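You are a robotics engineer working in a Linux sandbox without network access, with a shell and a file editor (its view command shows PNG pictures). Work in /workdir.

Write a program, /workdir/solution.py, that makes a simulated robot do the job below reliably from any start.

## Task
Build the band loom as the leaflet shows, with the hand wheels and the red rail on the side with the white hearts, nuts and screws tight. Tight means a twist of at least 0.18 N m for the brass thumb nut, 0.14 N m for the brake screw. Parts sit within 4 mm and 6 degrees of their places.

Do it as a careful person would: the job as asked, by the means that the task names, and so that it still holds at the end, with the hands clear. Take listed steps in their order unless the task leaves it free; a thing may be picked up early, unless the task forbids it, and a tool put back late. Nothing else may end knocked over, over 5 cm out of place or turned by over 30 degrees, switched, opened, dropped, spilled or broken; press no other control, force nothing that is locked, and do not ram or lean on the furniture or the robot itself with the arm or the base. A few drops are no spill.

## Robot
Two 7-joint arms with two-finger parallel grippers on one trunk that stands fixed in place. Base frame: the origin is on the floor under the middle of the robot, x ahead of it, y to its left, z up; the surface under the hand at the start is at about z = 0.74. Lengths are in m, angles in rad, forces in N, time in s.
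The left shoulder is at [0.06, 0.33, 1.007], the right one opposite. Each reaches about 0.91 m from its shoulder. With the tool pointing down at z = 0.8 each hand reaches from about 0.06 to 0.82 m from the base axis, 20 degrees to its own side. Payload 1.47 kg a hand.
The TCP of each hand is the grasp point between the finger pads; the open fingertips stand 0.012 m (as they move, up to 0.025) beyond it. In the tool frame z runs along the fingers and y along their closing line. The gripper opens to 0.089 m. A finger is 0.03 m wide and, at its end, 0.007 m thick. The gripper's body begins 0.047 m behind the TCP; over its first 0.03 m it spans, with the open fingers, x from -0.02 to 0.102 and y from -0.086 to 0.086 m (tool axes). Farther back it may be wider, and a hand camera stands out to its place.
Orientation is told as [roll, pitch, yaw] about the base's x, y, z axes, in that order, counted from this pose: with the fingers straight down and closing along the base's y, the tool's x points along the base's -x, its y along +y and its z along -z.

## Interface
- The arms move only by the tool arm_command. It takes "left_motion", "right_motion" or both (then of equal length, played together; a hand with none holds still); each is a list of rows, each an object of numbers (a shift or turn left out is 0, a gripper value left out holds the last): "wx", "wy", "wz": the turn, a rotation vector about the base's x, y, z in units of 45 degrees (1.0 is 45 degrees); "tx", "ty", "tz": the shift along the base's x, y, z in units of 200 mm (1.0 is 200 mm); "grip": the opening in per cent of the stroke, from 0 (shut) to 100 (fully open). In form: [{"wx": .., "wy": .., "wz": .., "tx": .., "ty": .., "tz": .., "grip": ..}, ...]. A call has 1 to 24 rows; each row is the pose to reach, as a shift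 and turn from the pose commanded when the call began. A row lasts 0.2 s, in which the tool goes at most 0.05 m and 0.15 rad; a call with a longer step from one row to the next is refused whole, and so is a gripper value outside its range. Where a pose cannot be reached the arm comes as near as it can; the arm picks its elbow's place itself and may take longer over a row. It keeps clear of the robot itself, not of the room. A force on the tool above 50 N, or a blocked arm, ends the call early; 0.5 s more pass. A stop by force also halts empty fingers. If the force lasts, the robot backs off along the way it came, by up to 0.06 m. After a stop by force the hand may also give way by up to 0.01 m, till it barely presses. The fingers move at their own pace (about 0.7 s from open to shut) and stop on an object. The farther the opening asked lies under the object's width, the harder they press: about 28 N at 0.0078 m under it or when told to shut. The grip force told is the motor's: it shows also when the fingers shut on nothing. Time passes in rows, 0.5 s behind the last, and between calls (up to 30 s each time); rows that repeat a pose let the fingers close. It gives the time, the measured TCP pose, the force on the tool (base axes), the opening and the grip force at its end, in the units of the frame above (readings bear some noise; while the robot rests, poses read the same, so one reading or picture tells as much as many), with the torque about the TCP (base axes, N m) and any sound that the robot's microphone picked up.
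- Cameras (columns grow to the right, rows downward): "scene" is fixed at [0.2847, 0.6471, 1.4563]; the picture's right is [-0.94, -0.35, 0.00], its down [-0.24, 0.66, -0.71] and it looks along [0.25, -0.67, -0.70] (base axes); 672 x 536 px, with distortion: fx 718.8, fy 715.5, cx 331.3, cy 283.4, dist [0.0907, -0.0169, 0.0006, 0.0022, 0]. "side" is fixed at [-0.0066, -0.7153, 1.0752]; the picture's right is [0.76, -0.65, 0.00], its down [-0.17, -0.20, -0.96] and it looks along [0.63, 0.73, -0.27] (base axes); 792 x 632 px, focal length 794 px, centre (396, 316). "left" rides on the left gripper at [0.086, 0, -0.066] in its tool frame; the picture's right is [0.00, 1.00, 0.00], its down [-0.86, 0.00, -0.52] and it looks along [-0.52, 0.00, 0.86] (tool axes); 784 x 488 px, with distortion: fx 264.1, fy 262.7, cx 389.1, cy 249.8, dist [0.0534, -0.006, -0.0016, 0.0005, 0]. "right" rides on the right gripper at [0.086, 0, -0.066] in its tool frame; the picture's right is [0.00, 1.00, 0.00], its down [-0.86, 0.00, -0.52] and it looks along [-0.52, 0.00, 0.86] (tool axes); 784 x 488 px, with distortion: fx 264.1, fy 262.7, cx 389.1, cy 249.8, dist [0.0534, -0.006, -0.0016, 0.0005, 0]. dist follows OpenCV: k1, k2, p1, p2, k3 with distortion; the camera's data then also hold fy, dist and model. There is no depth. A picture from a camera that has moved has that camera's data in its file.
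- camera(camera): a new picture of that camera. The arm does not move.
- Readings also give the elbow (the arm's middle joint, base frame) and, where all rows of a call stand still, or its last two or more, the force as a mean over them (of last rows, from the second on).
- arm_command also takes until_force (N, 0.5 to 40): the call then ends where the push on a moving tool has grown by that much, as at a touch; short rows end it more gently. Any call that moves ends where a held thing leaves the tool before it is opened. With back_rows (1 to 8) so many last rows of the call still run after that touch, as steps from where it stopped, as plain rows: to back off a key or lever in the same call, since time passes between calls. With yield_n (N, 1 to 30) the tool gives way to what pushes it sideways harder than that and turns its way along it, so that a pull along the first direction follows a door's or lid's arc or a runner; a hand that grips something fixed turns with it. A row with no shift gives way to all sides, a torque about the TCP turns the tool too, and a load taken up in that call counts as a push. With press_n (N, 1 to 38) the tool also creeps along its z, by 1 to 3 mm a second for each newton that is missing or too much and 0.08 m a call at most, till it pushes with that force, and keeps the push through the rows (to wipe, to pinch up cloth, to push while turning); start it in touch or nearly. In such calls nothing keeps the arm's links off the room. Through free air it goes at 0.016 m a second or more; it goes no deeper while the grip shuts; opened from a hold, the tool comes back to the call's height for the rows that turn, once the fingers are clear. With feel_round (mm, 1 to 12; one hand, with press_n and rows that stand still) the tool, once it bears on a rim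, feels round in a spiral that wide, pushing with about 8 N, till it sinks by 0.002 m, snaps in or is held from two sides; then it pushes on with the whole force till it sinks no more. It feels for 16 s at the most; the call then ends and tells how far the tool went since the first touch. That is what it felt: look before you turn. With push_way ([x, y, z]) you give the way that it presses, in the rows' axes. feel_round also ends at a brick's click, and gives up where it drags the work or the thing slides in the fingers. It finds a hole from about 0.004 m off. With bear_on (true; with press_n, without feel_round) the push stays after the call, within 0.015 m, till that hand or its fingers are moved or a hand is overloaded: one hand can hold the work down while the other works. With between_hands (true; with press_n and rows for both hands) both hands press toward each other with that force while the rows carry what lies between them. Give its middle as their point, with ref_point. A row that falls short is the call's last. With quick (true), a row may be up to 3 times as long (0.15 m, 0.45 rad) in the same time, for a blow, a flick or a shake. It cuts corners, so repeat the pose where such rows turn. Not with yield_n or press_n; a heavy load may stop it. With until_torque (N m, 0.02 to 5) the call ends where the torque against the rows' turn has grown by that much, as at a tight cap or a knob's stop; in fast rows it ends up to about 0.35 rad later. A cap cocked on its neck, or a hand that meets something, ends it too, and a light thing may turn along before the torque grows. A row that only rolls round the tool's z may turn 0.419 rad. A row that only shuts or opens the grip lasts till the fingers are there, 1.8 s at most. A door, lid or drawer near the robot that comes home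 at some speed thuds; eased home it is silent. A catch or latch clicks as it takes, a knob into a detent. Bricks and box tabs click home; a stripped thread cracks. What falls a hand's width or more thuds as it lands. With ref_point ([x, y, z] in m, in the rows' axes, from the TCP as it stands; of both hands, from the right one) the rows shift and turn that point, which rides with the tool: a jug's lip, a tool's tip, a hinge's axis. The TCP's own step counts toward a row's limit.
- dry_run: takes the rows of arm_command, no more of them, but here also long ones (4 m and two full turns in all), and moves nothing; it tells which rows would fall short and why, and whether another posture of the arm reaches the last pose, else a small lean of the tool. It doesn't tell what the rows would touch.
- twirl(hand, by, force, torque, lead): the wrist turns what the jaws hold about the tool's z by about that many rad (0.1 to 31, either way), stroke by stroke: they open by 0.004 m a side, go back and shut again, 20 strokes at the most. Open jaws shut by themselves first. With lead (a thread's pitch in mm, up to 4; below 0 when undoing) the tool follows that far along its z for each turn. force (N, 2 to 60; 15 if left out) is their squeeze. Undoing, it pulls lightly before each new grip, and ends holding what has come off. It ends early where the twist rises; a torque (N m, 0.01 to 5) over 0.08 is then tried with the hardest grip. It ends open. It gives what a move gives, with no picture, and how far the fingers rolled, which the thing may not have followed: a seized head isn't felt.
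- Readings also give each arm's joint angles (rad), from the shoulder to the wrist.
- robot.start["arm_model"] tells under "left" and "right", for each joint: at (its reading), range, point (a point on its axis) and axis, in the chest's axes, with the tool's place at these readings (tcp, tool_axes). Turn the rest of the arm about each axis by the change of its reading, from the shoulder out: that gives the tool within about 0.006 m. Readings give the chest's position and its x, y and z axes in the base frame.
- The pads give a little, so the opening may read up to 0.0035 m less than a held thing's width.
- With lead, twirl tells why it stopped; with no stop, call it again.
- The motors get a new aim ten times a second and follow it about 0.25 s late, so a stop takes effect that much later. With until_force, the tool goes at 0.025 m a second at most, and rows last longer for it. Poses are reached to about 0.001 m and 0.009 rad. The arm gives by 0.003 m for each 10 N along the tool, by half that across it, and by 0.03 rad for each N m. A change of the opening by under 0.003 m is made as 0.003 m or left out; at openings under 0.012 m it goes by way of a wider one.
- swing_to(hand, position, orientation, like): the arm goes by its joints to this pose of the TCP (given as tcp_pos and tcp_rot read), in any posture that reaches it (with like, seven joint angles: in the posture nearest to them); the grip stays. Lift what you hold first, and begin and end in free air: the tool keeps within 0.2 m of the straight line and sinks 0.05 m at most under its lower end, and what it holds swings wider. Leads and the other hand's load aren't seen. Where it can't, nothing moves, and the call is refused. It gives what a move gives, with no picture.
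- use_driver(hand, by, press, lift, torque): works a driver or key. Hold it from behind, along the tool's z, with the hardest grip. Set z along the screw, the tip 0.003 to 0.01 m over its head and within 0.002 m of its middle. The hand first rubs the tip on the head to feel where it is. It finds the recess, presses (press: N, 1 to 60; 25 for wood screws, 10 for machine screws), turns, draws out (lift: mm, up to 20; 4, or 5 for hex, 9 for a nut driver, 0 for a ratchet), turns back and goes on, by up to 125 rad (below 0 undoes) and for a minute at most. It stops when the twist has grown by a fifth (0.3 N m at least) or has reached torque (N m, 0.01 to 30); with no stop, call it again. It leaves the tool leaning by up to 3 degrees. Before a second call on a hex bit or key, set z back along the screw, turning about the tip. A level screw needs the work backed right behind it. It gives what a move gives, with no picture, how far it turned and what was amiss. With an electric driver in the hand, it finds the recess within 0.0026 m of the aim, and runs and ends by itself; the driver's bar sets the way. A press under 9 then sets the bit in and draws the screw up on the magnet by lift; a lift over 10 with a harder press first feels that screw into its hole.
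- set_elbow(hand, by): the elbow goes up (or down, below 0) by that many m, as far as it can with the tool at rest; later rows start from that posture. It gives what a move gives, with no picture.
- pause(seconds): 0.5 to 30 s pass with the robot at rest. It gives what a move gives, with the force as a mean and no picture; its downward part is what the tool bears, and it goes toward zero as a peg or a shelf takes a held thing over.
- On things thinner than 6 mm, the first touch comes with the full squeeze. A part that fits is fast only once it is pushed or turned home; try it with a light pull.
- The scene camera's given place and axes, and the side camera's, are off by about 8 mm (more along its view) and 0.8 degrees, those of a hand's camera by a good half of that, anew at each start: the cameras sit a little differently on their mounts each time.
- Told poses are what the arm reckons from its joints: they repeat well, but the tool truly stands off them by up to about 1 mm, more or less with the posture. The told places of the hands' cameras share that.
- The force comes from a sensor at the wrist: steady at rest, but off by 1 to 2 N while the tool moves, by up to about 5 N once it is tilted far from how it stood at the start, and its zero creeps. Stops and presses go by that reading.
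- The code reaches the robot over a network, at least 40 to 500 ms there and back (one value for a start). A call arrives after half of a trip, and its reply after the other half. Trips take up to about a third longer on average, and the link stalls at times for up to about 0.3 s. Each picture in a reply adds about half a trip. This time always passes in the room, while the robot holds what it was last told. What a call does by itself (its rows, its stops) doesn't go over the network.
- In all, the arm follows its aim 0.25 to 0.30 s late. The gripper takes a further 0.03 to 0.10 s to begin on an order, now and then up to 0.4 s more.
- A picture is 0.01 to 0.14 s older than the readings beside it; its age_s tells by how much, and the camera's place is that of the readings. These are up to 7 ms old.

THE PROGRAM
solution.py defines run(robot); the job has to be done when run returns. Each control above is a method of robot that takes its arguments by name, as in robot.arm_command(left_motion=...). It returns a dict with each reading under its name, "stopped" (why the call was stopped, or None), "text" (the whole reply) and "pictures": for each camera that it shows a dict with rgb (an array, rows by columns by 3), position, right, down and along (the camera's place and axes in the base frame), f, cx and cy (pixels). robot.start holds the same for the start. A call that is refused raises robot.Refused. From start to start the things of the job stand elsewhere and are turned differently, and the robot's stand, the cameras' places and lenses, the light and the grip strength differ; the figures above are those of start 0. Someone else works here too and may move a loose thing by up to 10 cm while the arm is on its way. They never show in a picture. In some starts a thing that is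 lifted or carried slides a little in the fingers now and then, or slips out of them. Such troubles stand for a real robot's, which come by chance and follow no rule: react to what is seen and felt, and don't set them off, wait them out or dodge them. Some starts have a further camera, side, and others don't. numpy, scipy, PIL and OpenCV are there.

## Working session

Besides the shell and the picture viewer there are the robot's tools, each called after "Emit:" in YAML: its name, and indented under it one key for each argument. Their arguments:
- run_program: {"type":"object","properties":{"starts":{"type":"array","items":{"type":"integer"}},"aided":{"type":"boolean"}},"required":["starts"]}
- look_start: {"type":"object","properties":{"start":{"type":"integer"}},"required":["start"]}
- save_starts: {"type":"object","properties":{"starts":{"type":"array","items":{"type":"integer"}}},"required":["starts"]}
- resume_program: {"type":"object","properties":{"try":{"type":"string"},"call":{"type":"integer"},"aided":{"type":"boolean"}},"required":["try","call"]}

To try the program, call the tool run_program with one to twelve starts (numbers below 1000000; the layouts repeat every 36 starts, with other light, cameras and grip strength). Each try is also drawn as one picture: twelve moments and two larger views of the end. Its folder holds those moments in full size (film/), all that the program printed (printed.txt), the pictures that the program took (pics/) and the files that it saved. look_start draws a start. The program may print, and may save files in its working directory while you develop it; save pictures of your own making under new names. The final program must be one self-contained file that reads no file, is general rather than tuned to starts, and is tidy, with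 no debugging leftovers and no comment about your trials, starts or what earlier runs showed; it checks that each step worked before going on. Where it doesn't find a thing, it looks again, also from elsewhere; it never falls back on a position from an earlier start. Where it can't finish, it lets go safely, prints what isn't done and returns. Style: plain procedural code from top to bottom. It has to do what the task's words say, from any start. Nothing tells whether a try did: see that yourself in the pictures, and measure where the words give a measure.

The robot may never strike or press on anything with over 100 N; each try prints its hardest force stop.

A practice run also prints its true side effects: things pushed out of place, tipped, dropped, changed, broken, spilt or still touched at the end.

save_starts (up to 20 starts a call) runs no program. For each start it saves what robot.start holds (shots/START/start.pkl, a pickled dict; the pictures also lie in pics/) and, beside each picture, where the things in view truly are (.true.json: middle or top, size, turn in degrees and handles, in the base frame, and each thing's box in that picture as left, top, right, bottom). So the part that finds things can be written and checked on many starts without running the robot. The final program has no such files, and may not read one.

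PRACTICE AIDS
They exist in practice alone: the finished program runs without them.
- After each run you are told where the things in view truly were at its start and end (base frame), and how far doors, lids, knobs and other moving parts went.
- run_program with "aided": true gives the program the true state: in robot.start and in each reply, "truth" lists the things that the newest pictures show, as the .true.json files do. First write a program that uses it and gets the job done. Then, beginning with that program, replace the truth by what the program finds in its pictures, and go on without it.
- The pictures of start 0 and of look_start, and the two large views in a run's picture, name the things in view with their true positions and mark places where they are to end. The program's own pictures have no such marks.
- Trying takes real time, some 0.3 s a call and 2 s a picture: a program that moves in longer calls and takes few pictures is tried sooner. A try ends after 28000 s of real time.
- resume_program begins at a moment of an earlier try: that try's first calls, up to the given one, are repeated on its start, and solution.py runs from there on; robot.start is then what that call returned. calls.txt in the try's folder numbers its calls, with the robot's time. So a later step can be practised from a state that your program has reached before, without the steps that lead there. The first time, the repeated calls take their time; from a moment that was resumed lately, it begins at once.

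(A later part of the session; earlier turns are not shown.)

Emit:
run_program:
  starts: [4000,4003,4006,4009,4012,4015,4018,4021,4024,4027,4031]
  aided: true

```text
start 4000: the program ran to its end; ended at 2464 s after 1101 calls; force stops 0; side effects: loom nut0 is still touched; picture: runs/033_start4000/film.png
truly, at the start (base frame, m): notched post middle [0.585, 0.184, 0.782], turned 5.0 degrees; notched post middle [0.49, 0.32, 0.782], turned -97.0 degrees; notched post middle [0.602, 0.244, 0.782], turned -129.0 degrees; notched post middle [0.587, 0.417, 0.782], turned 104.0 degrees; grooved post middle [0.461, 0.38, 0.782], turned 153.0 degrees; wooden washer middle [0.306, 0.418, 0.752], turned 25.0 degrees; grooved post middle [0.73, 0.344, 0.774], turned -109.0 degrees; wooden washer middle [0.4, 0.365, 0.752], turned 5.0 degrees; warp beam middle [0.462, -0.195, 0.77], turned -90.0 degrees; cloth beam middle [0.462, -0.265, 0.77], turned -90.0 degrees; brake rail middle [0.315, 0.03, 0.757], turned -90.0 degrees; plain rail middle [0.592, 0.03, 0.757], turned -90.0 degrees; rigid heddle middle [0.51, -0.355, 0.796], turned -90.0 degrees; brass thumb nut middle [0.263, 0.131, 0.755], turned 126.0 degrees; brass thumb nut middle [0.419, 0.257, 0.755], turned -140.0 degrees; brake screw middle [0.346, -0.299, 0.761], turned -79.0 degrees
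truly, at the end (base frame, m): 
FAILED nut 1574 too long
drops {'grooved post': 1, 'nut': 1}
FAILED heddle 2455 no way to grip the heddle was found
Giving up (Blocked): no way to grip the heddle was found
drops {'grooved post': 1, 'nut': 1, 'heddle': 2}
Not done: heddle

start 4003: the program ran to its end; ended at 1652 s after 711 calls; force stops 0; side effects: none; picture: runs/033_start4003/film.png
truly, at the start (base frame, m): notched post middle [0.747, 0.152, 0.774], turned -100.0 degrees; notched post middle [0.541, 0.429, 0.782], turned 74.0 degrees; notched post middle [0.785, 0.384, 0.749], turned -94.0 degrees; notched post middle [0.714, 0.322, 0.782], turned -141.0 degrees; grooved post middle [0.608, 0.384, 0.782], turned -100.0 degrees; wooden washer middle [0.361, 0.164, 0.752], turned 122.0 degrees; grooved post middle [0.788, 0.423, 0.774], turned -90.0 degrees; wooden washer middle [0.573, 0.337, 0.752], turned -109.0 degrees; warp beam middle [0.562, -0.195, 0.77], turned -90.0 degrees; cloth beam middle [0.562, -0.265, 0.77], turned -90.0 degrees; brake rail middle [0.442, 0.024, 0.757], turned 93.0 degrees; plain rail middle [0.688, -0.066, 0.757], turned -85.0 degrees; rigid heddle middle [0.61, -0.355, 0.796], turned -90.0 degrees; brass thumb nut middle [0.559, 0.231, 0.755], turned 46.0 degrees; brass thumb nut middle [0.617, 0.444, 0.755], turned -79.0 degrees; brake screw middle [0.406, -0.374, 0.761], turned 88.0 degrees
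truly, at the end (base frame, m): notched post middle [0.628, 0.14, 0.79], turned -90.0 degrees; notched post middle [0.629, -0.08, 0.79], turned 90.0 degrees; notched post middle [0.492, 0.139, 0.79], turned -90.0 degrees; notched post middle [0.492, -0.08, 0.79], turned 90.0 degrees; grooved post middle [0.619, 0.03, 0.79], turned -90.0 degrees; wooden washer middle [0.361, 0.164, 0.752], turned 122.0 degrees; grooved post middle [0.502, 0.03, 0.79], turned 90.0 degrees; wooden washer middle [0.573, 0.337, 0.752], turned -109.0 degrees; warp beam middle [0.553, 0.139, 0.81], turned -90.0 degrees; cloth beam middle [0.553, -0.08, 0.81], turned -90.0 degrees; brake rail middle [0.518, 0.028, 0.836], turned 94.0 degrees; plain rail middle [0.688, -0.066, 0.757], turned -85.0 degrees; rigid heddle middle [0.61, -0.355, 0.796], turned -90.0 degrees; brass thumb nut middle [0.559, 0.231, 0.755], turned 46.0 degrees; brass thumb nut middle [0.617, 0.444, 0.755], turned -79.0 degrees; brake screw middle [0.408, -0.374, 0.761], turned 12.0 degrees
FAILED red rail 1643 too long
Giving up (Stuck): too long
drops {'red rail': 1}
Not done: red rail, blue rail, washer, washer, nut, nut, screw, screw, heddle

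start 4006: the program ran to its end; ended at 281 s after 100 calls; force stops 0; side effects: none; picture: runs/033_start4006/film.png
truly, at the start (base frame, m): notched post middle [0.742, 0.012, 0.774], turned 169.0 degrees; notched post middle [0.616, 0.369, 0.782], turned 15.0 degrees; notched post middle [0.641, 0.22, 0.782], turned -30.0 degrees; notched post middle [0.677, 0.387, 0.782], turned 148.0 degrees; grooved post middle [0.542, 0.376, 0.782], turned 62.0 degrees; wooden washer middle [0.366, 0.116, 0.752], turned -125.0 degrees; grooved post middle [0.79, 0.221, 0.774], turned -121.0 degrees; wooden washer middle [0.547, 0.248, 0.752], turned 163.0 degrees; warp beam middle [0.562, -0.245, 0.77], turned -90.0 degrees; cloth beam middle [0.562, -0.315, 0.77], turned -90.0 degrees; brake rail middle [0.415, -0.02, 0.757], turned -90.0 degrees; plain rail middle [0.692, -0.02, 0.757], turned -90.0 degrees; rigid heddle middle [0.61, -0.405, 0.796], turned -90.0 degrees; brass thumb nut middle [0.459, 0.388, 0.755], turned 15.0 degrees; brass thumb nut middle [0.58, 0.174, 0.755], turned -115.0 degrees; brake screw middle [0.436, -0.339, 0.761], turned -144.0 degrees
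truly, at the end (base frame, m): notched post middle [0.742, 0.012, 0.774], turned 169.0 degrees; notched post middle [0.616, 0.369, 0.782], turned 15.0 degrees; notched post middle [0.641, 0.22, 0.782], turned -30.0 degrees; notched post middle [0.677, 0.387, 0.782], turned 148.0 degrees; grooved post middle [0.542, 0.376, 0.782], turned 62.0 degrees; wooden washer middle [0.366, 0.116, 0.752], turned -125.0 degrees; grooved post middle [0.79, 0.221, 0.774], turned -121.0 degrees; wooden washer middle [0.547, 0.248, 0.752], turned 163.0 degrees; warp beam middle [0.562, -0.245, 0.77], turned -90.0 degrees; cloth beam middle [0.562, -0.315, 0.77], turned -90.0 degrees; brake rail middle [0.415, -0.02, 0.757], turned -90.0 degrees; plain rail middle [0.692, -0.02, 0.757], turned -90.0 degrees; rigid heddle middle [0.61, -0.405, 0.796], turned -90.0 degrees; brass thumb nut middle [0.459, 0.388, 0.755], turned 15.0 degrees; brass thumb nut middle [0.58, 0.174, 0.755], turned -115.0 degrees; brake screw middle [0.436, -0.339, 0.761], turned -144.0 degrees
Giving up (Trouble): the cloth beam was not found
drops {}
Not done: all parts

start 4009: the program ran to its end; ended at 3469 s after 1354 calls; force stops 0; side effects: none; picture: runs/033_start4009/film.png
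truly, at the start (base frame, m): notched post middle [0.56, 0.262, 0.782], turned -169.0 degrees; notched post middle [0.362, 0.466, 0.782], turned 71.0 degrees; notched post middle [0.671, 0.437, 0.774], turned 49.0 degrees; notched post middle [0.613, 0.316, 0.774], turned -142.0 degrees; grooved post middle [0.441, 0.346, 0.782], turned 120.0 degrees; wooden washer middle [0.235, 0.132, 0.752], turned 176.0 degrees; grooved post middle [0.545, 0.307, 0.782], turned 4.0 degrees; wooden washer middle [0.36, 0.348, 0.752], turned -120.0 degrees; warp beam middle [0.412, -0.145, 0.77], turned -90.0 degrees; cloth beam middle [0.412, -0.215, 0.77], turned -90.0 degrees; brake rail middle [0.286, 0.085, 0.757], turned 93.0 degrees; plain rail middle [0.586, 0.057, 0.749], turned -90.0 degrees; rigid heddle middle [0.46, -0.305, 0.796], turned -90.0 degrees; brass thumb nut middle [0.319, 0.467, 0.755], turned -105.0 degrees; brass thumb nut middle [0.251, 0.463, 0.755], turned -148.0 degrees; brake screw middle [0.384, -0.271, 0.761], turned -164.0 degrees
truly, at the end (base frame, m): notched post middle [0.343, 0.19, 0.79], turned -90.0 degrees; notched post middle [0.478, -0.03, 0.79], turned 90.0 degrees; notched post middle [0.479, 0.19, 0.79], turned 90.0 degrees; notched post middle [0.342, -0.03, 0.79], turned 90.0 degrees; grooved post middle [0.351, 0.08, 0.79], turned 90.0 degrees; wooden washer middle [0.338, 0.129, 0.84], turned -164.0 degrees; grooved post middle [0.469, 0.08, 0.79], turned -90.0 degrees; wooden washer middle [0.478, 0.079, 0.84], turned 151.0 degrees; warp beam middle [0.402, 0.19, 0.81], turned -90.0 degrees; cloth beam middle [0.403, -0.03, 0.81], turned -90.0 degrees; brake rail middle [0.342, 0.081, 0.827], turned 89.0 degrees; plain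 rail middle [0.478, 0.08, 0.827], turned -90.0 degrees; rigid heddle middle [0.41, 0.08, 0.817], turned -90.0 degrees; brass thumb nut middle [0.478, 0.08, 0.857], turned -172.0 degrees; brass thumb nut middle [0.251, 0.463, 0.755], turned -148.0 degrees; brake screw middle [0.343, 0.191, 0.838], turned 39.0 degrees
FAILED washer 2033 too long
drops {'grooved post': 1, 'washer': 1}
FAILED screw 3195 too long
drops {'grooved post': 1, 'washer': 1, 'screw': 1}
drops {'grooved post': 1, 'washer': 1, 'screw': 1, 'heddle': 2}
The loom is built.

start 4012: the program ran to its end; ended at 1987 s after 897 calls; force stops 1, the hardest at 50 N; side effects: none; picture: runs/033_start4012/film.png
truly, at the start (base frame, m): notched post middle [0.842, 0.194, 0.774], turned 47.0 degrees; notched post middle [0.639, 0.316, 0.782], turned 103.0 degrees; notched post middle [0.731, 0.12, 0.782], turned 168.0 degrees; notched post middle [0.815, 0.011, 0.774], turned 74.0 degrees; grooved post middle [0.568, 0.291, 0.782], turned -157.0 degrees; wooden washer middle [0.524, 0.229, 0.752], turned 71.0 degrees; grooved post middle [0.815, 0.3, 0.756], turned 105.0 degrees; wooden washer middle [0.642, 0.195, 0.752], turned -59.0 degrees; warp beam middle [0.612, -0.295, 0.77], turned -90.0 degrees; cloth beam middle [0.612, -0.365, 0.77], turned -90.0 degrees; brake rail middle [0.465, -0.07, 0.757], turned -90.0 degrees; plain rail middle [0.748, -0.224, 0.757], turned -97.0 degrees; rigid heddle middle [0.66, -0.455, 0.796], turned -90.0 degrees; brass thumb nut middle [0.471, 0.241, 0.755], turned -95.0 degrees; brass thumb nut middle [0.587, 0.364, 0.749], turned 135.0 degrees; brake screw middle [0.438, -0.341, 0.761], turned -8.0 degrees
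truly, at the end (base frame, m): notched post middle [0.542, 0.04, 0.79], turned 90.0 degrees; notched post middle [0.541, -0.18, 0.79], turned 90.0 degrees; notched post middle [0.678, 0.04, 0.79], turned -90.0 degrees; notched post middle [0.677, -0.18, 0.79], turned 90.0 degrees; grooved post middle [0.668, -0.07, 0.79], turned -90.0 degrees; wooden washer middle [0.677, -0.071, 0.84], turned 178.0 degrees; grooved post middle [0.55, -0.069, 0.79], turned 90.0 degrees; wooden washer middle [0.542, -0.07, 0.84], turned -132.0 degrees; warp beam middle [0.601, 0.04, 0.81], turned -90.0 degrees; cloth beam middle [0.6, -0.181, 0.81], turned -90.0 degrees; brake rail middle [0.541, -0.07, 0.827], turned -91.0 degrees; plain rail middle [0.677, -0.07, 0.827], turned -90.0 degrees; rigid heddle middle [0.648, -0.375, 0.772], turned 180.0 degrees; brass thumb nut middle [0.677, -0.07, 0.857], turned -113.0 degrees; brass thumb nut middle [0.541, -0.07, 0.857], turned 6.0 degrees; brake screw middle [0.54, -0.18, 0.838], turned -87.0 degrees
FAILED screw 1598 there is no room to grip the screw or to push it
drops {'notched post': 1, 'grooved post': 1, 'red rail': 1, 'screw': 1}
FAILED heddle 1984 no way to grip the heddle was found
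Giving up (Blocked): no way to grip the heddle was found
drops {'notched post': 1, 'grooved post': 1, 'red rail': 1, 'screw': 1, 'heddle': 1}
Not done: heddle

start 4015: the program ran to its end; ended at 1555 s after 593 calls; force stops 0; side effects: none; picture: runs/033_start4015/film.png
truly, at the start (base frame, m): notched post middle [0.76, 0.49, 0.774], turned 94.0 degrees; notched post middle [0.592, 0.463, 0.782], turned 138.0 degrees; notched post middle [0.788, 0.401, 0.774], turned 172.0 degrees; notched post middle [0.711, 0.362, 0.782], turned -99.0 degrees; grooved post middle [0.503, 0.469, 0.782], turned -45.0 degrees; wooden washer middle [0.549, 0.558, 0.75], turned -26.0 degrees; grooved post middle [0.641, 0.384, 0.782], turned -81.0 degrees; wooden washer middle [0.603, 0.529, 0.752], turned -9.0 degrees; warp beam middle [0.562, -0.095, 0.77], turned -90.0 degrees; cloth beam middle [0.562, -0.165, 0.77], turned -90.0 degrees; brake rail middle [0.415, 0.13, 0.757], turned -90.0 degrees; plain rail middle [0.692, 0.13, 0.757], turned -90.0 degrees; rigid heddle middle [0.61, -0.255, 0.796], turned -90.0 degrees; brass thumb nut middle [0.371, 0.273, 0.755], turned -41.0 degrees; brass thumb nut middle [0.675, 0.566, 0.748], turned 70.0 degrees; brake screw middle [0.44, -0.15, 0.761], turned 117.0 degrees
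truly, at the end (base frame, m): notched post middle [0.628, 0.24, 0.79], turned 90.0 degrees; notched post middle [0.492, 0.02, 0.79], turned 90.0 degrees; notched post middle [0.492, 0.24, 0.79], turned 90.0 degrees; notched post middle [0.627, 0.02, 0.79], turned -90.0 degrees; grooved post middle [0.501, 0.13, 0.79], turned 90.0 degrees; wooden washer middle [0.549, 0.559, 0.75], turned -27.0 degrees; grooved post middle [0.619, 0.13, 0.79], turned -90.0 degrees; wooden washer middle [0.603, 0.529, 0.752], turned -9.0 degrees; warp beam middle [0.553, 0.241, 0.81], turned -90.0 degrees; cloth beam middle [0.551, 0.02, 0.81], turned -90.0 degrees; brake rail middle [0.492, 0.13, 0.827], turned -91.0 degrees; plain rail middle [0.592, 0.063, 0.802], turned 172.0 degrees; rigid heddle middle [0.61, -0.255, 0.796], turned -90.0 degrees; brass thumb nut middle [0.371, 0.273, 0.755], turned -41.0 degrees; brass thumb nut middle [0.675, 0.566, 0.748], turned 70.0 degrees; brake screw middle [0.442, -0.148, 0.761], turned 51.0 degrees
FAILED blue rail 1550 too long
Giving up (Stuck): too long
drops {'notched post': 1, 'blue rail': 1}
Not done: blue rail, washer, washer, nut, nut, screw, screw, heddle

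start 4018: the program ran to its end; ended at 2004 s after 827 calls; force stops 0; side effects: none; picture: runs/033_start4018/film.png
truly, at the start (base frame, m): notched post middle [0.746, 0.011, 0.774], turned 49.0 degrees; notched post middle [0.582, 0.307, 0.782], turned 5.0 degrees; notched post middle [0.63, 0.238, 0.782], turned 82.0 degrees; notched post middle [0.787, 0.307, 0.774], turned 78.0 degrees; grooved post middle [0.546, 0.399, 0.782], turned 80.0 degrees; wooden washer middle [0.414, 0.398, 0.752], turned 17.0 degrees; grooved post middle [0.63, 0.436, 0.782], turned 26.0 degrees; wooden washer middle [0.639, 0.324, 0.752], turned 97.0 degrees; warp beam middle [0.562, -0.195, 0.77], turned -90.0 degrees; cloth beam middle [0.562, -0.265, 0.77], turned -90.0 degrees; brake rail middle [0.414, -0.027, 0.757], turned -105.0 degrees; plain rail middle [0.692, 0.03, 0.757], turned -90.0 degrees; rigid heddle middle [0.61, -0.355, 0.796], turned -90.0 degrees; brass thumb nut middle [0.489, 0.376, 0.755], turned -71.0 degrees; brass thumb nut middle [0.478, 0.317, 0.755], turned 165.0 degrees; brake screw middle [0.402, -0.258, 0.761], turned 12.0 degrees
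truly, at the end (base frame, m): notched post middle [0.492, 0.139, 0.79], turned 90.0 degrees; notched post middle [0.492, -0.08, 0.79], turned -90.0 degrees; notched post middle [0.629, -0.08, 0.79], turned 90.0 degrees; notched post middle [0.628, 0.14, 0.79], turned 90.0 degrees; grooved post middle [0.502, 0.03, 0.79], turned 90.0 degrees; wooden washer middle [0.492, 0.029, 0.84], turned -89.0 degrees; grooved post middle [0.62, 0.029, 0.79], turned -90.0 degrees; wooden washer middle [0.628, 0.03, 0.84], turned 6.0 degrees; warp beam middle [0.552, 0.14, 0.81], turned -90.0 degrees; cloth beam middle [0.553, -0.08, 0.81], turned 90.0 degrees; brake rail middle [0.493, 0.029, 0.827], turned 90.0 degrees; plain rail middle [0.628, 0.029, 0.833], turned 88.0 degrees; rigid heddle middle [0.584, -0.193, 0.772], turned -26.0 degrees; brass thumb nut middle [0.492, 0.03, 0.857], turned -102.0 degrees; brass thumb nut middle [0.628, 0.03, 0.857], turned 141.0 degrees; brake screw middle [0.492, 0.139, 0.838], turned 86.0 degrees
FAILED heddle 1990 there is no room to grip the heddle or to push it
Giving up (Blocked): there is no room to grip the heddle or to push it
drops {'notched post': 1, 'warp beam': 1, 'cloth beam': 1, 'red rail': 1, 'blue rail': 1, 'screw': 1, 'heddle': 3}
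Not done: heddle

start 4021: the program ran to its end; ended at 3149 s after 1264 calls; force stops 0; side effects: none; picture: runs/033_start4021/film.png
truly, at the start (base frame, m): notched post middle [0.769, 0.233, 0.749], turned -78.0 degrees; notched post middle [0.608, 0.256, 0.782], turned 61.0 degrees; notched post middle [0.686, 0.149, 0.782], turned 152.0 degrees; notched post middle [0.719, 0.339, 0.782], turned 165.0 degrees; grooved post middle [0.529, 0.338, 0.782], turned -53.0 degrees; wooden washer middle [0.392, 0.294, 0.752], turned -34.0 degrees; grooved post middle [0.676, 0.228, 0.782], turned -6.0 degrees; wooden washer middle [0.537, 0.288, 0.752], turned -104.0 degrees; warp beam middle [0.562, -0.245, 0.77], turned -90.0 degrees; cloth beam middle [0.562, -0.315, 0.77], turned -90.0 degrees; brake rail middle [0.415, -0.02, 0.757], turned -90.0 degrees; plain rail middle [0.692, -0.02, 0.757], turned -90.0 degrees; rigid heddle middle [0.61, -0.405, 0.796], turned -90.0 degrees; brass thumb nut middle [0.398, 0.183, 0.755], turned 171.0 degrees; brass thumb nut middle [0.371, 0.092, 0.755], turned 54.0 degrees; brake screw middle [0.494, -0.37, 0.761], turned 109.0 degrees
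truly, at the end (base frame, m): notched post middle [0.492, 0.09, 0.79], turned -90.0 degrees; notched post middle [0.628, -0.13, 0.79], turned 90.0 degrees; notched post middle [0.492, -0.13, 0.79], turned 90.0 degrees; notched post middle [0.629, 0.09, 0.79], turned 90.0 degrees; grooved post middle [0.62, -0.02, 0.79], turned -91.0 degrees; wooden washer middle [0.49, -0.004, 0.84], turned -128.0 degrees; grooved post middle [0.502, -0.02, 0.79], turned 90.0 degrees; wooden washer middle [0.628, -0.02, 0.84], turned 162.0 degrees; warp beam middle [0.552, 0.09, 0.81], turned -91.0 degrees; cloth beam middle [0.554, -0.13, 0.81], turned -91.0 degrees; brake rail middle [0.492, -0.02, 0.827], turned -89.0 degrees; plain rail middle [0.628, -0.02, 0.827], turned -90.0 degrees; rigid heddle middle [0.561, -0.019, 0.845], turned -79.0 degrees; brass thumb nut middle [0.628, -0.02, 0.857], turned 79.0 degrees; brass thumb nut middle [0.537, 0.062, 0.785], turned -12.0 degrees; brake screw middle [0.494, -0.13, 0.838], turned -140.0 degrees
FAILED washer 1796 too long
drops {'cloth beam': 1, 'washer': 2}
FAILED heddle 3139 too long
Giving up (Stuck): too long
drops {'cloth beam': 1, 'washer': 2, 'nut': 2, 'screw': 1, 'heddle': 1}
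Not done: heddle

start 4024: the program ran to its end; ended at 1462 s after 655 calls; force stops 0; side effects: none; picture: runs/033_start4024/film.png
truly, at the start (base frame, m): notched post middle [0.602, 0.154, 0.782], turned -180.0 degrees; notched post middle [0.548, 0.348, 0.782], turned -100.0 degrees; notched post middle [0.735, 0.112, 0.774], turned -108.0 degrees; notched post middle [0.677, 0.37, 0.782], turned -109.0 degrees; grooved post middle [0.622, 0.351, 0.782], turned 169.0 degrees; wooden washer middle [0.411, 0.144, 0.752], turned 28.0 degrees; grooved post middle [0.771, 0.311, 0.774], turned -174.0 degrees; wooden washer middle [0.519, 0.252, 0.752], turned -132.0 degrees; warp beam middle [0.562, -0.245, 0.77], turned -90.0 degrees; cloth beam middle [0.562, -0.315, 0.77], turned -90.0 degrees; brake rail middle [0.431, -0.101, 0.757], turned 86.0 degrees; plain rail middle [0.692, -0.02, 0.757], turned -90.0 degrees; rigid heddle middle [0.61, -0.405, 0.796], turned -90.0 degrees; brass thumb nut middle [0.381, 0.302, 0.755], turned -79.0 degrees; brass thumb nut middle [0.376, 0.075, 0.755], turned 65.0 degrees; brake screw middle [0.528, -0.381, 0.761], turned 35.0 degrees
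truly, at the end (base frame, m): notched post middle [0.492, -0.129, 0.79], turned 90.0 degrees; notched post middle [0.628, -0.129, 0.79], turned -90.0 degrees; notched post middle [0.492, 0.09, 0.79], turned -90.0 degrees; notched post middle [0.628, 0.091, 0.79], turned -90.0 degrees; grooved post middle [0.619, -0.02, 0.79], turned -90.0 degrees; wooden washer middle [0.491, -0.02, 0.84], turned -61.0 degrees; grooved post middle [0.501, -0.019, 0.79], turned 90.0 degrees; wooden washer middle [0.628, -0.02, 0.84], turned 154.0 degrees; warp beam middle [0.553, 0.091, 0.81], turned -90.0 degrees; cloth beam middle [0.552, -0.129, 0.81], turned -90.0 degrees; brake rail middle [0.491, -0.019, 0.827], turned 89.0 degrees; plain rail middle [0.628, -0.019, 0.827], turned -90.0 degrees; rigid heddle middle [0.595, -0.196, 0.768], turned -80.0 degrees; brass thumb nut middle [0.628, -0.019, 0.857], turned -103.0 degrees; brass thumb nut middle [0.492, -0.019, 0.857], turned 64.0 degrees; brake screw middle [0.49, -0.129, 0.838], turned -64.0 degrees
FAILED heddle 1453 there is no room to grip the heddle or to push it
Giving up (Blocked): there is no room to grip the heddle or to push it
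drops {'notched post': 1, 'red rail': 1, 'screw': 2, 'heddle': 1}
Not done: heddle

start 4027: the program ran to its end; ended at 1413 s after 495 calls; force stops 0; side effects: loom groove1 on the floor; picture: runs/033_start4027/film.png
truly, at the start (base frame, m): notched post middle [0.59, 0.145, 0.782], turned -86.0 degrees; notched post middle [0.59, 0.22, 0.782], turned -97.0 degrees; notched post middle [0.767, 0.222, 0.774], turned 157.0 degrees; notched post middle [0.674, 0.173, 0.782], turned -133.0 degrees; grooved post middle [0.528, 0.218, 0.782], turned -86.0 degrees; wooden washer middle [0.454, 0.35, 0.752], turned -98.0 degrees; grooved post middle [0.72, 0.316, 0.782], turned 65.0 degrees; wooden washer middle [0.535, 0.269, 0.752], turned 78.0 degrees; warp beam middle [0.562, -0.295, 0.77], turned -90.0 degrees; cloth beam middle [0.562, -0.365, 0.77], turned -90.0 degrees; brake rail middle [0.415, -0.07, 0.757], turned -90.0 degrees; plain rail middle [0.692, -0.014, 0.757], turned -96.0 degrees; rigid heddle middle [0.61, -0.455, 0.796], turned -90.0 degrees; brass thumb nut middle [0.374, 0.228, 0.755], turned -168.0 degrees; brass thumb nut middle [0.375, 0.01, 0.755], turned 164.0 degrees; brake screw middle [0.688, -0.406, 0.761], turned -145.0 degrees
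truly, at the end (base frame, m): notched post middle [0.547, -0.203, 0.79], turned -105.0 degrees; notched post middle [0.416, -0.168, 0.79], turned -105.0 degrees; notched post middle [0.473, 0.045, 0.79], turned 75.0 degrees; notched post middle [0.604, 0.009, 0.79], turned -105.0 degrees; grooved post middle [0.567, -0.095, 0.79], turned -105.0 degrees; wooden washer middle [0.454, 0.35, 0.752], turned -98.0 degrees; grooved post middle [0.496, -0.268, 0.018], turned -121.0 degrees; wooden washer middle [0.535, 0.269, 0.752], turned 78.0 degrees; warp beam middle [0.562, -0.295, 0.77], turned -90.0 degrees; cloth beam middle [0.562, -0.365, 0.77], turned -90.0 degrees; brake rail middle [0.395, -0.067, 0.757], turned -102.0 degrees; plain rail middle [0.692, -0.014, 0.757], turned -96.0 degrees; rigid heddle middle [0.61, -0.455, 0.796], turned -90.0 degrees; brass thumb nut middle [0.374, 0.228, 0.755], turned -168.0 degrees; brass thumb nut middle [0.375, 0.01, 0.755], turned 164.0 degrees; brake screw middle [0.688, -0.406, 0.761], turned -145.0 degrees
FAILED grooved post 1405 too long
Giving up (Stuck): too long
drops {'grooved post': 1}
Not done: grooved post, warp beam, cloth beam, red rail, blue rail, washer, washer, nut, nut, screw, screw, heddle

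start 4031: the program ran to its end; ended at 1260 s after 648 calls; force stops 0; side effects: none; picture: runs/033_start4031/film.png
truly, at the start (base frame, m): notched post middle [0.767, 0.285, 0.774], turned 135.0 degrees; notched post middle [0.564, 0.287, 0.782], turned 176.0 degrees; notched post middle [0.649, 0.13, 0.782], turned 39.0 degrees; notched post middle [0.721, 0.234, 0.774], turned -140.0 degrees; grooved post middle [0.482, 0.321, 0.782], turned 29.0 degrees; wooden washer middle [0.326, 0.057, 0.752], turned -143.0 degrees; grooved post middle [0.713, 0.305, 0.774], turned 97.0 degrees; wooden washer middle [0.524, 0.246, 0.752], turned 46.0 degrees; warp beam middle [0.512, -0.245, 0.77], turned -90.0 degrees; cloth beam middle [0.512, -0.315, 0.77], turned -90.0 degrees; brake rail middle [0.365, -0.02, 0.757], turned -90.0 degrees; plain rail middle [0.644, -0.073, 0.757], turned 99.0 degrees; rigid heddle middle [0.56, -0.405, 0.796], turned -90.0 degrees; brass thumb nut middle [0.538, 0.403, 0.755], turned 56.0 degrees; brass thumb nut middle [0.443, 0.389, 0.755], turned 87.0 degrees; brake screw middle [0.448, -0.445, 0.761], turned -137.0 degrees
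truly, at the end (base frame, m): notched post middle [0.441, 0.092, 0.79], turned 90.0 degrees; notched post middle [0.576, -0.128, 0.79], turned 90.0 degrees; notched post middle [0.44, -0.128, 0.79], turned 90.0 degrees; notched post middle [0.577, 0.092, 0.79], turned -90.0 degrees; grooved post middle [0.568, -0.019, 0.79], turned -90.0 degrees; wooden washer middle [0.576, -0.019, 0.84], turned 170.0 degrees; grooved post middle [0.449, -0.018, 0.79], turned 89.0 degrees; wooden washer middle [0.44, -0.018, 0.84], turned -37.0 degrees; warp beam middle [0.501, 0.092, 0.81], turned -90.0 degrees; cloth beam middle [0.5, -0.129, 0.81], turned -90.0 degrees; brake rail middle [0.441, -0.019, 0.827], turned -90.0 degrees; plain rail middle [0.576, -0.018, 0.827], turned 90.0 degrees; rigid heddle middle [0.509, -0.019, 0.817], turned 90.0 degrees; brass thumb nut middle [0.44, -0.018, 0.857], turned -7.0 degrees; brass thumb nut middle [0.576, -0.018, 0.857], turned 42.0 degrees; brake screw middle [0.441, -0.129, 0.838], turned 26.0 degrees
drops {'washer': 1, 'heddle': 2}
The loom is built.
```

```bash
cd /workdir; ls; wc -l src/*.py; ls dev; ls -d */ | head -50
```

```text
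__pycache__
dev
pics
runs
shots
solution.py
src
start0
   174 src/a_head.py
   179 src/b_model.py
   280 src/c_arm.py
   184 src/d_see.py
   352 src/e_find.py
   175 src/f_survey.py
   234 src/g_plan.py
   443 src/h_handle.py
   100 src/i_task.py
  2121 total
__pycache__
b1.py
build.py
c1.py
c2.py
c3.py
c4.py
cal012.pkl
col.py
dims.py
drop.py
e1.py
ed.py
ends.py
ev.py
ev2.py
ev3.py
evall.sh
ex.py
final_b027.py
final_b028.py
final_b028_check.py
final_b031.py
fl.sh
h1.py
h1.sh
h2.py
he0r.npy
he9l.npy
jv.py
l1.py
lib.py
m1.py
m2.py
m3.py
m4.py
m5.py
m6.py
meas.py
mem.py
o1.txt
o2.txt
p1.py
p2.py
p3.py
par.sh
pv.py
r1.py
rec.py
recal.py
res.py
res.sh
s1.py
s2.py
s3.py
s4.py
s5.py
s6.py
src_012
src_b025
src_b027
src_b028
src_b031
stress.py
synth.py
t1.py
t10.py
t11.py
t2.py
t3.py
t4.py
t5.py
t6.py
t7.py
t8.py
t9.py
th0.pkl
tight.py
top.py
tr.sh
truth.py
undef.py
v1.py
v2.py
v3.py
v4.py
v5.py
v6.py
viz.py
w1.py
w2.py
w3.py
w4.py
w5.py
w6.py
w7.py
w8.py
w9.py
whole.py
wo.py
x1.py
x2.py
x3.py
x4.py
x5.py
x6.py
x7.py
y1.py
y2.py
y3.py
__pycache__/
dev/
pics/
runs/
shots/
src/
start0/
```

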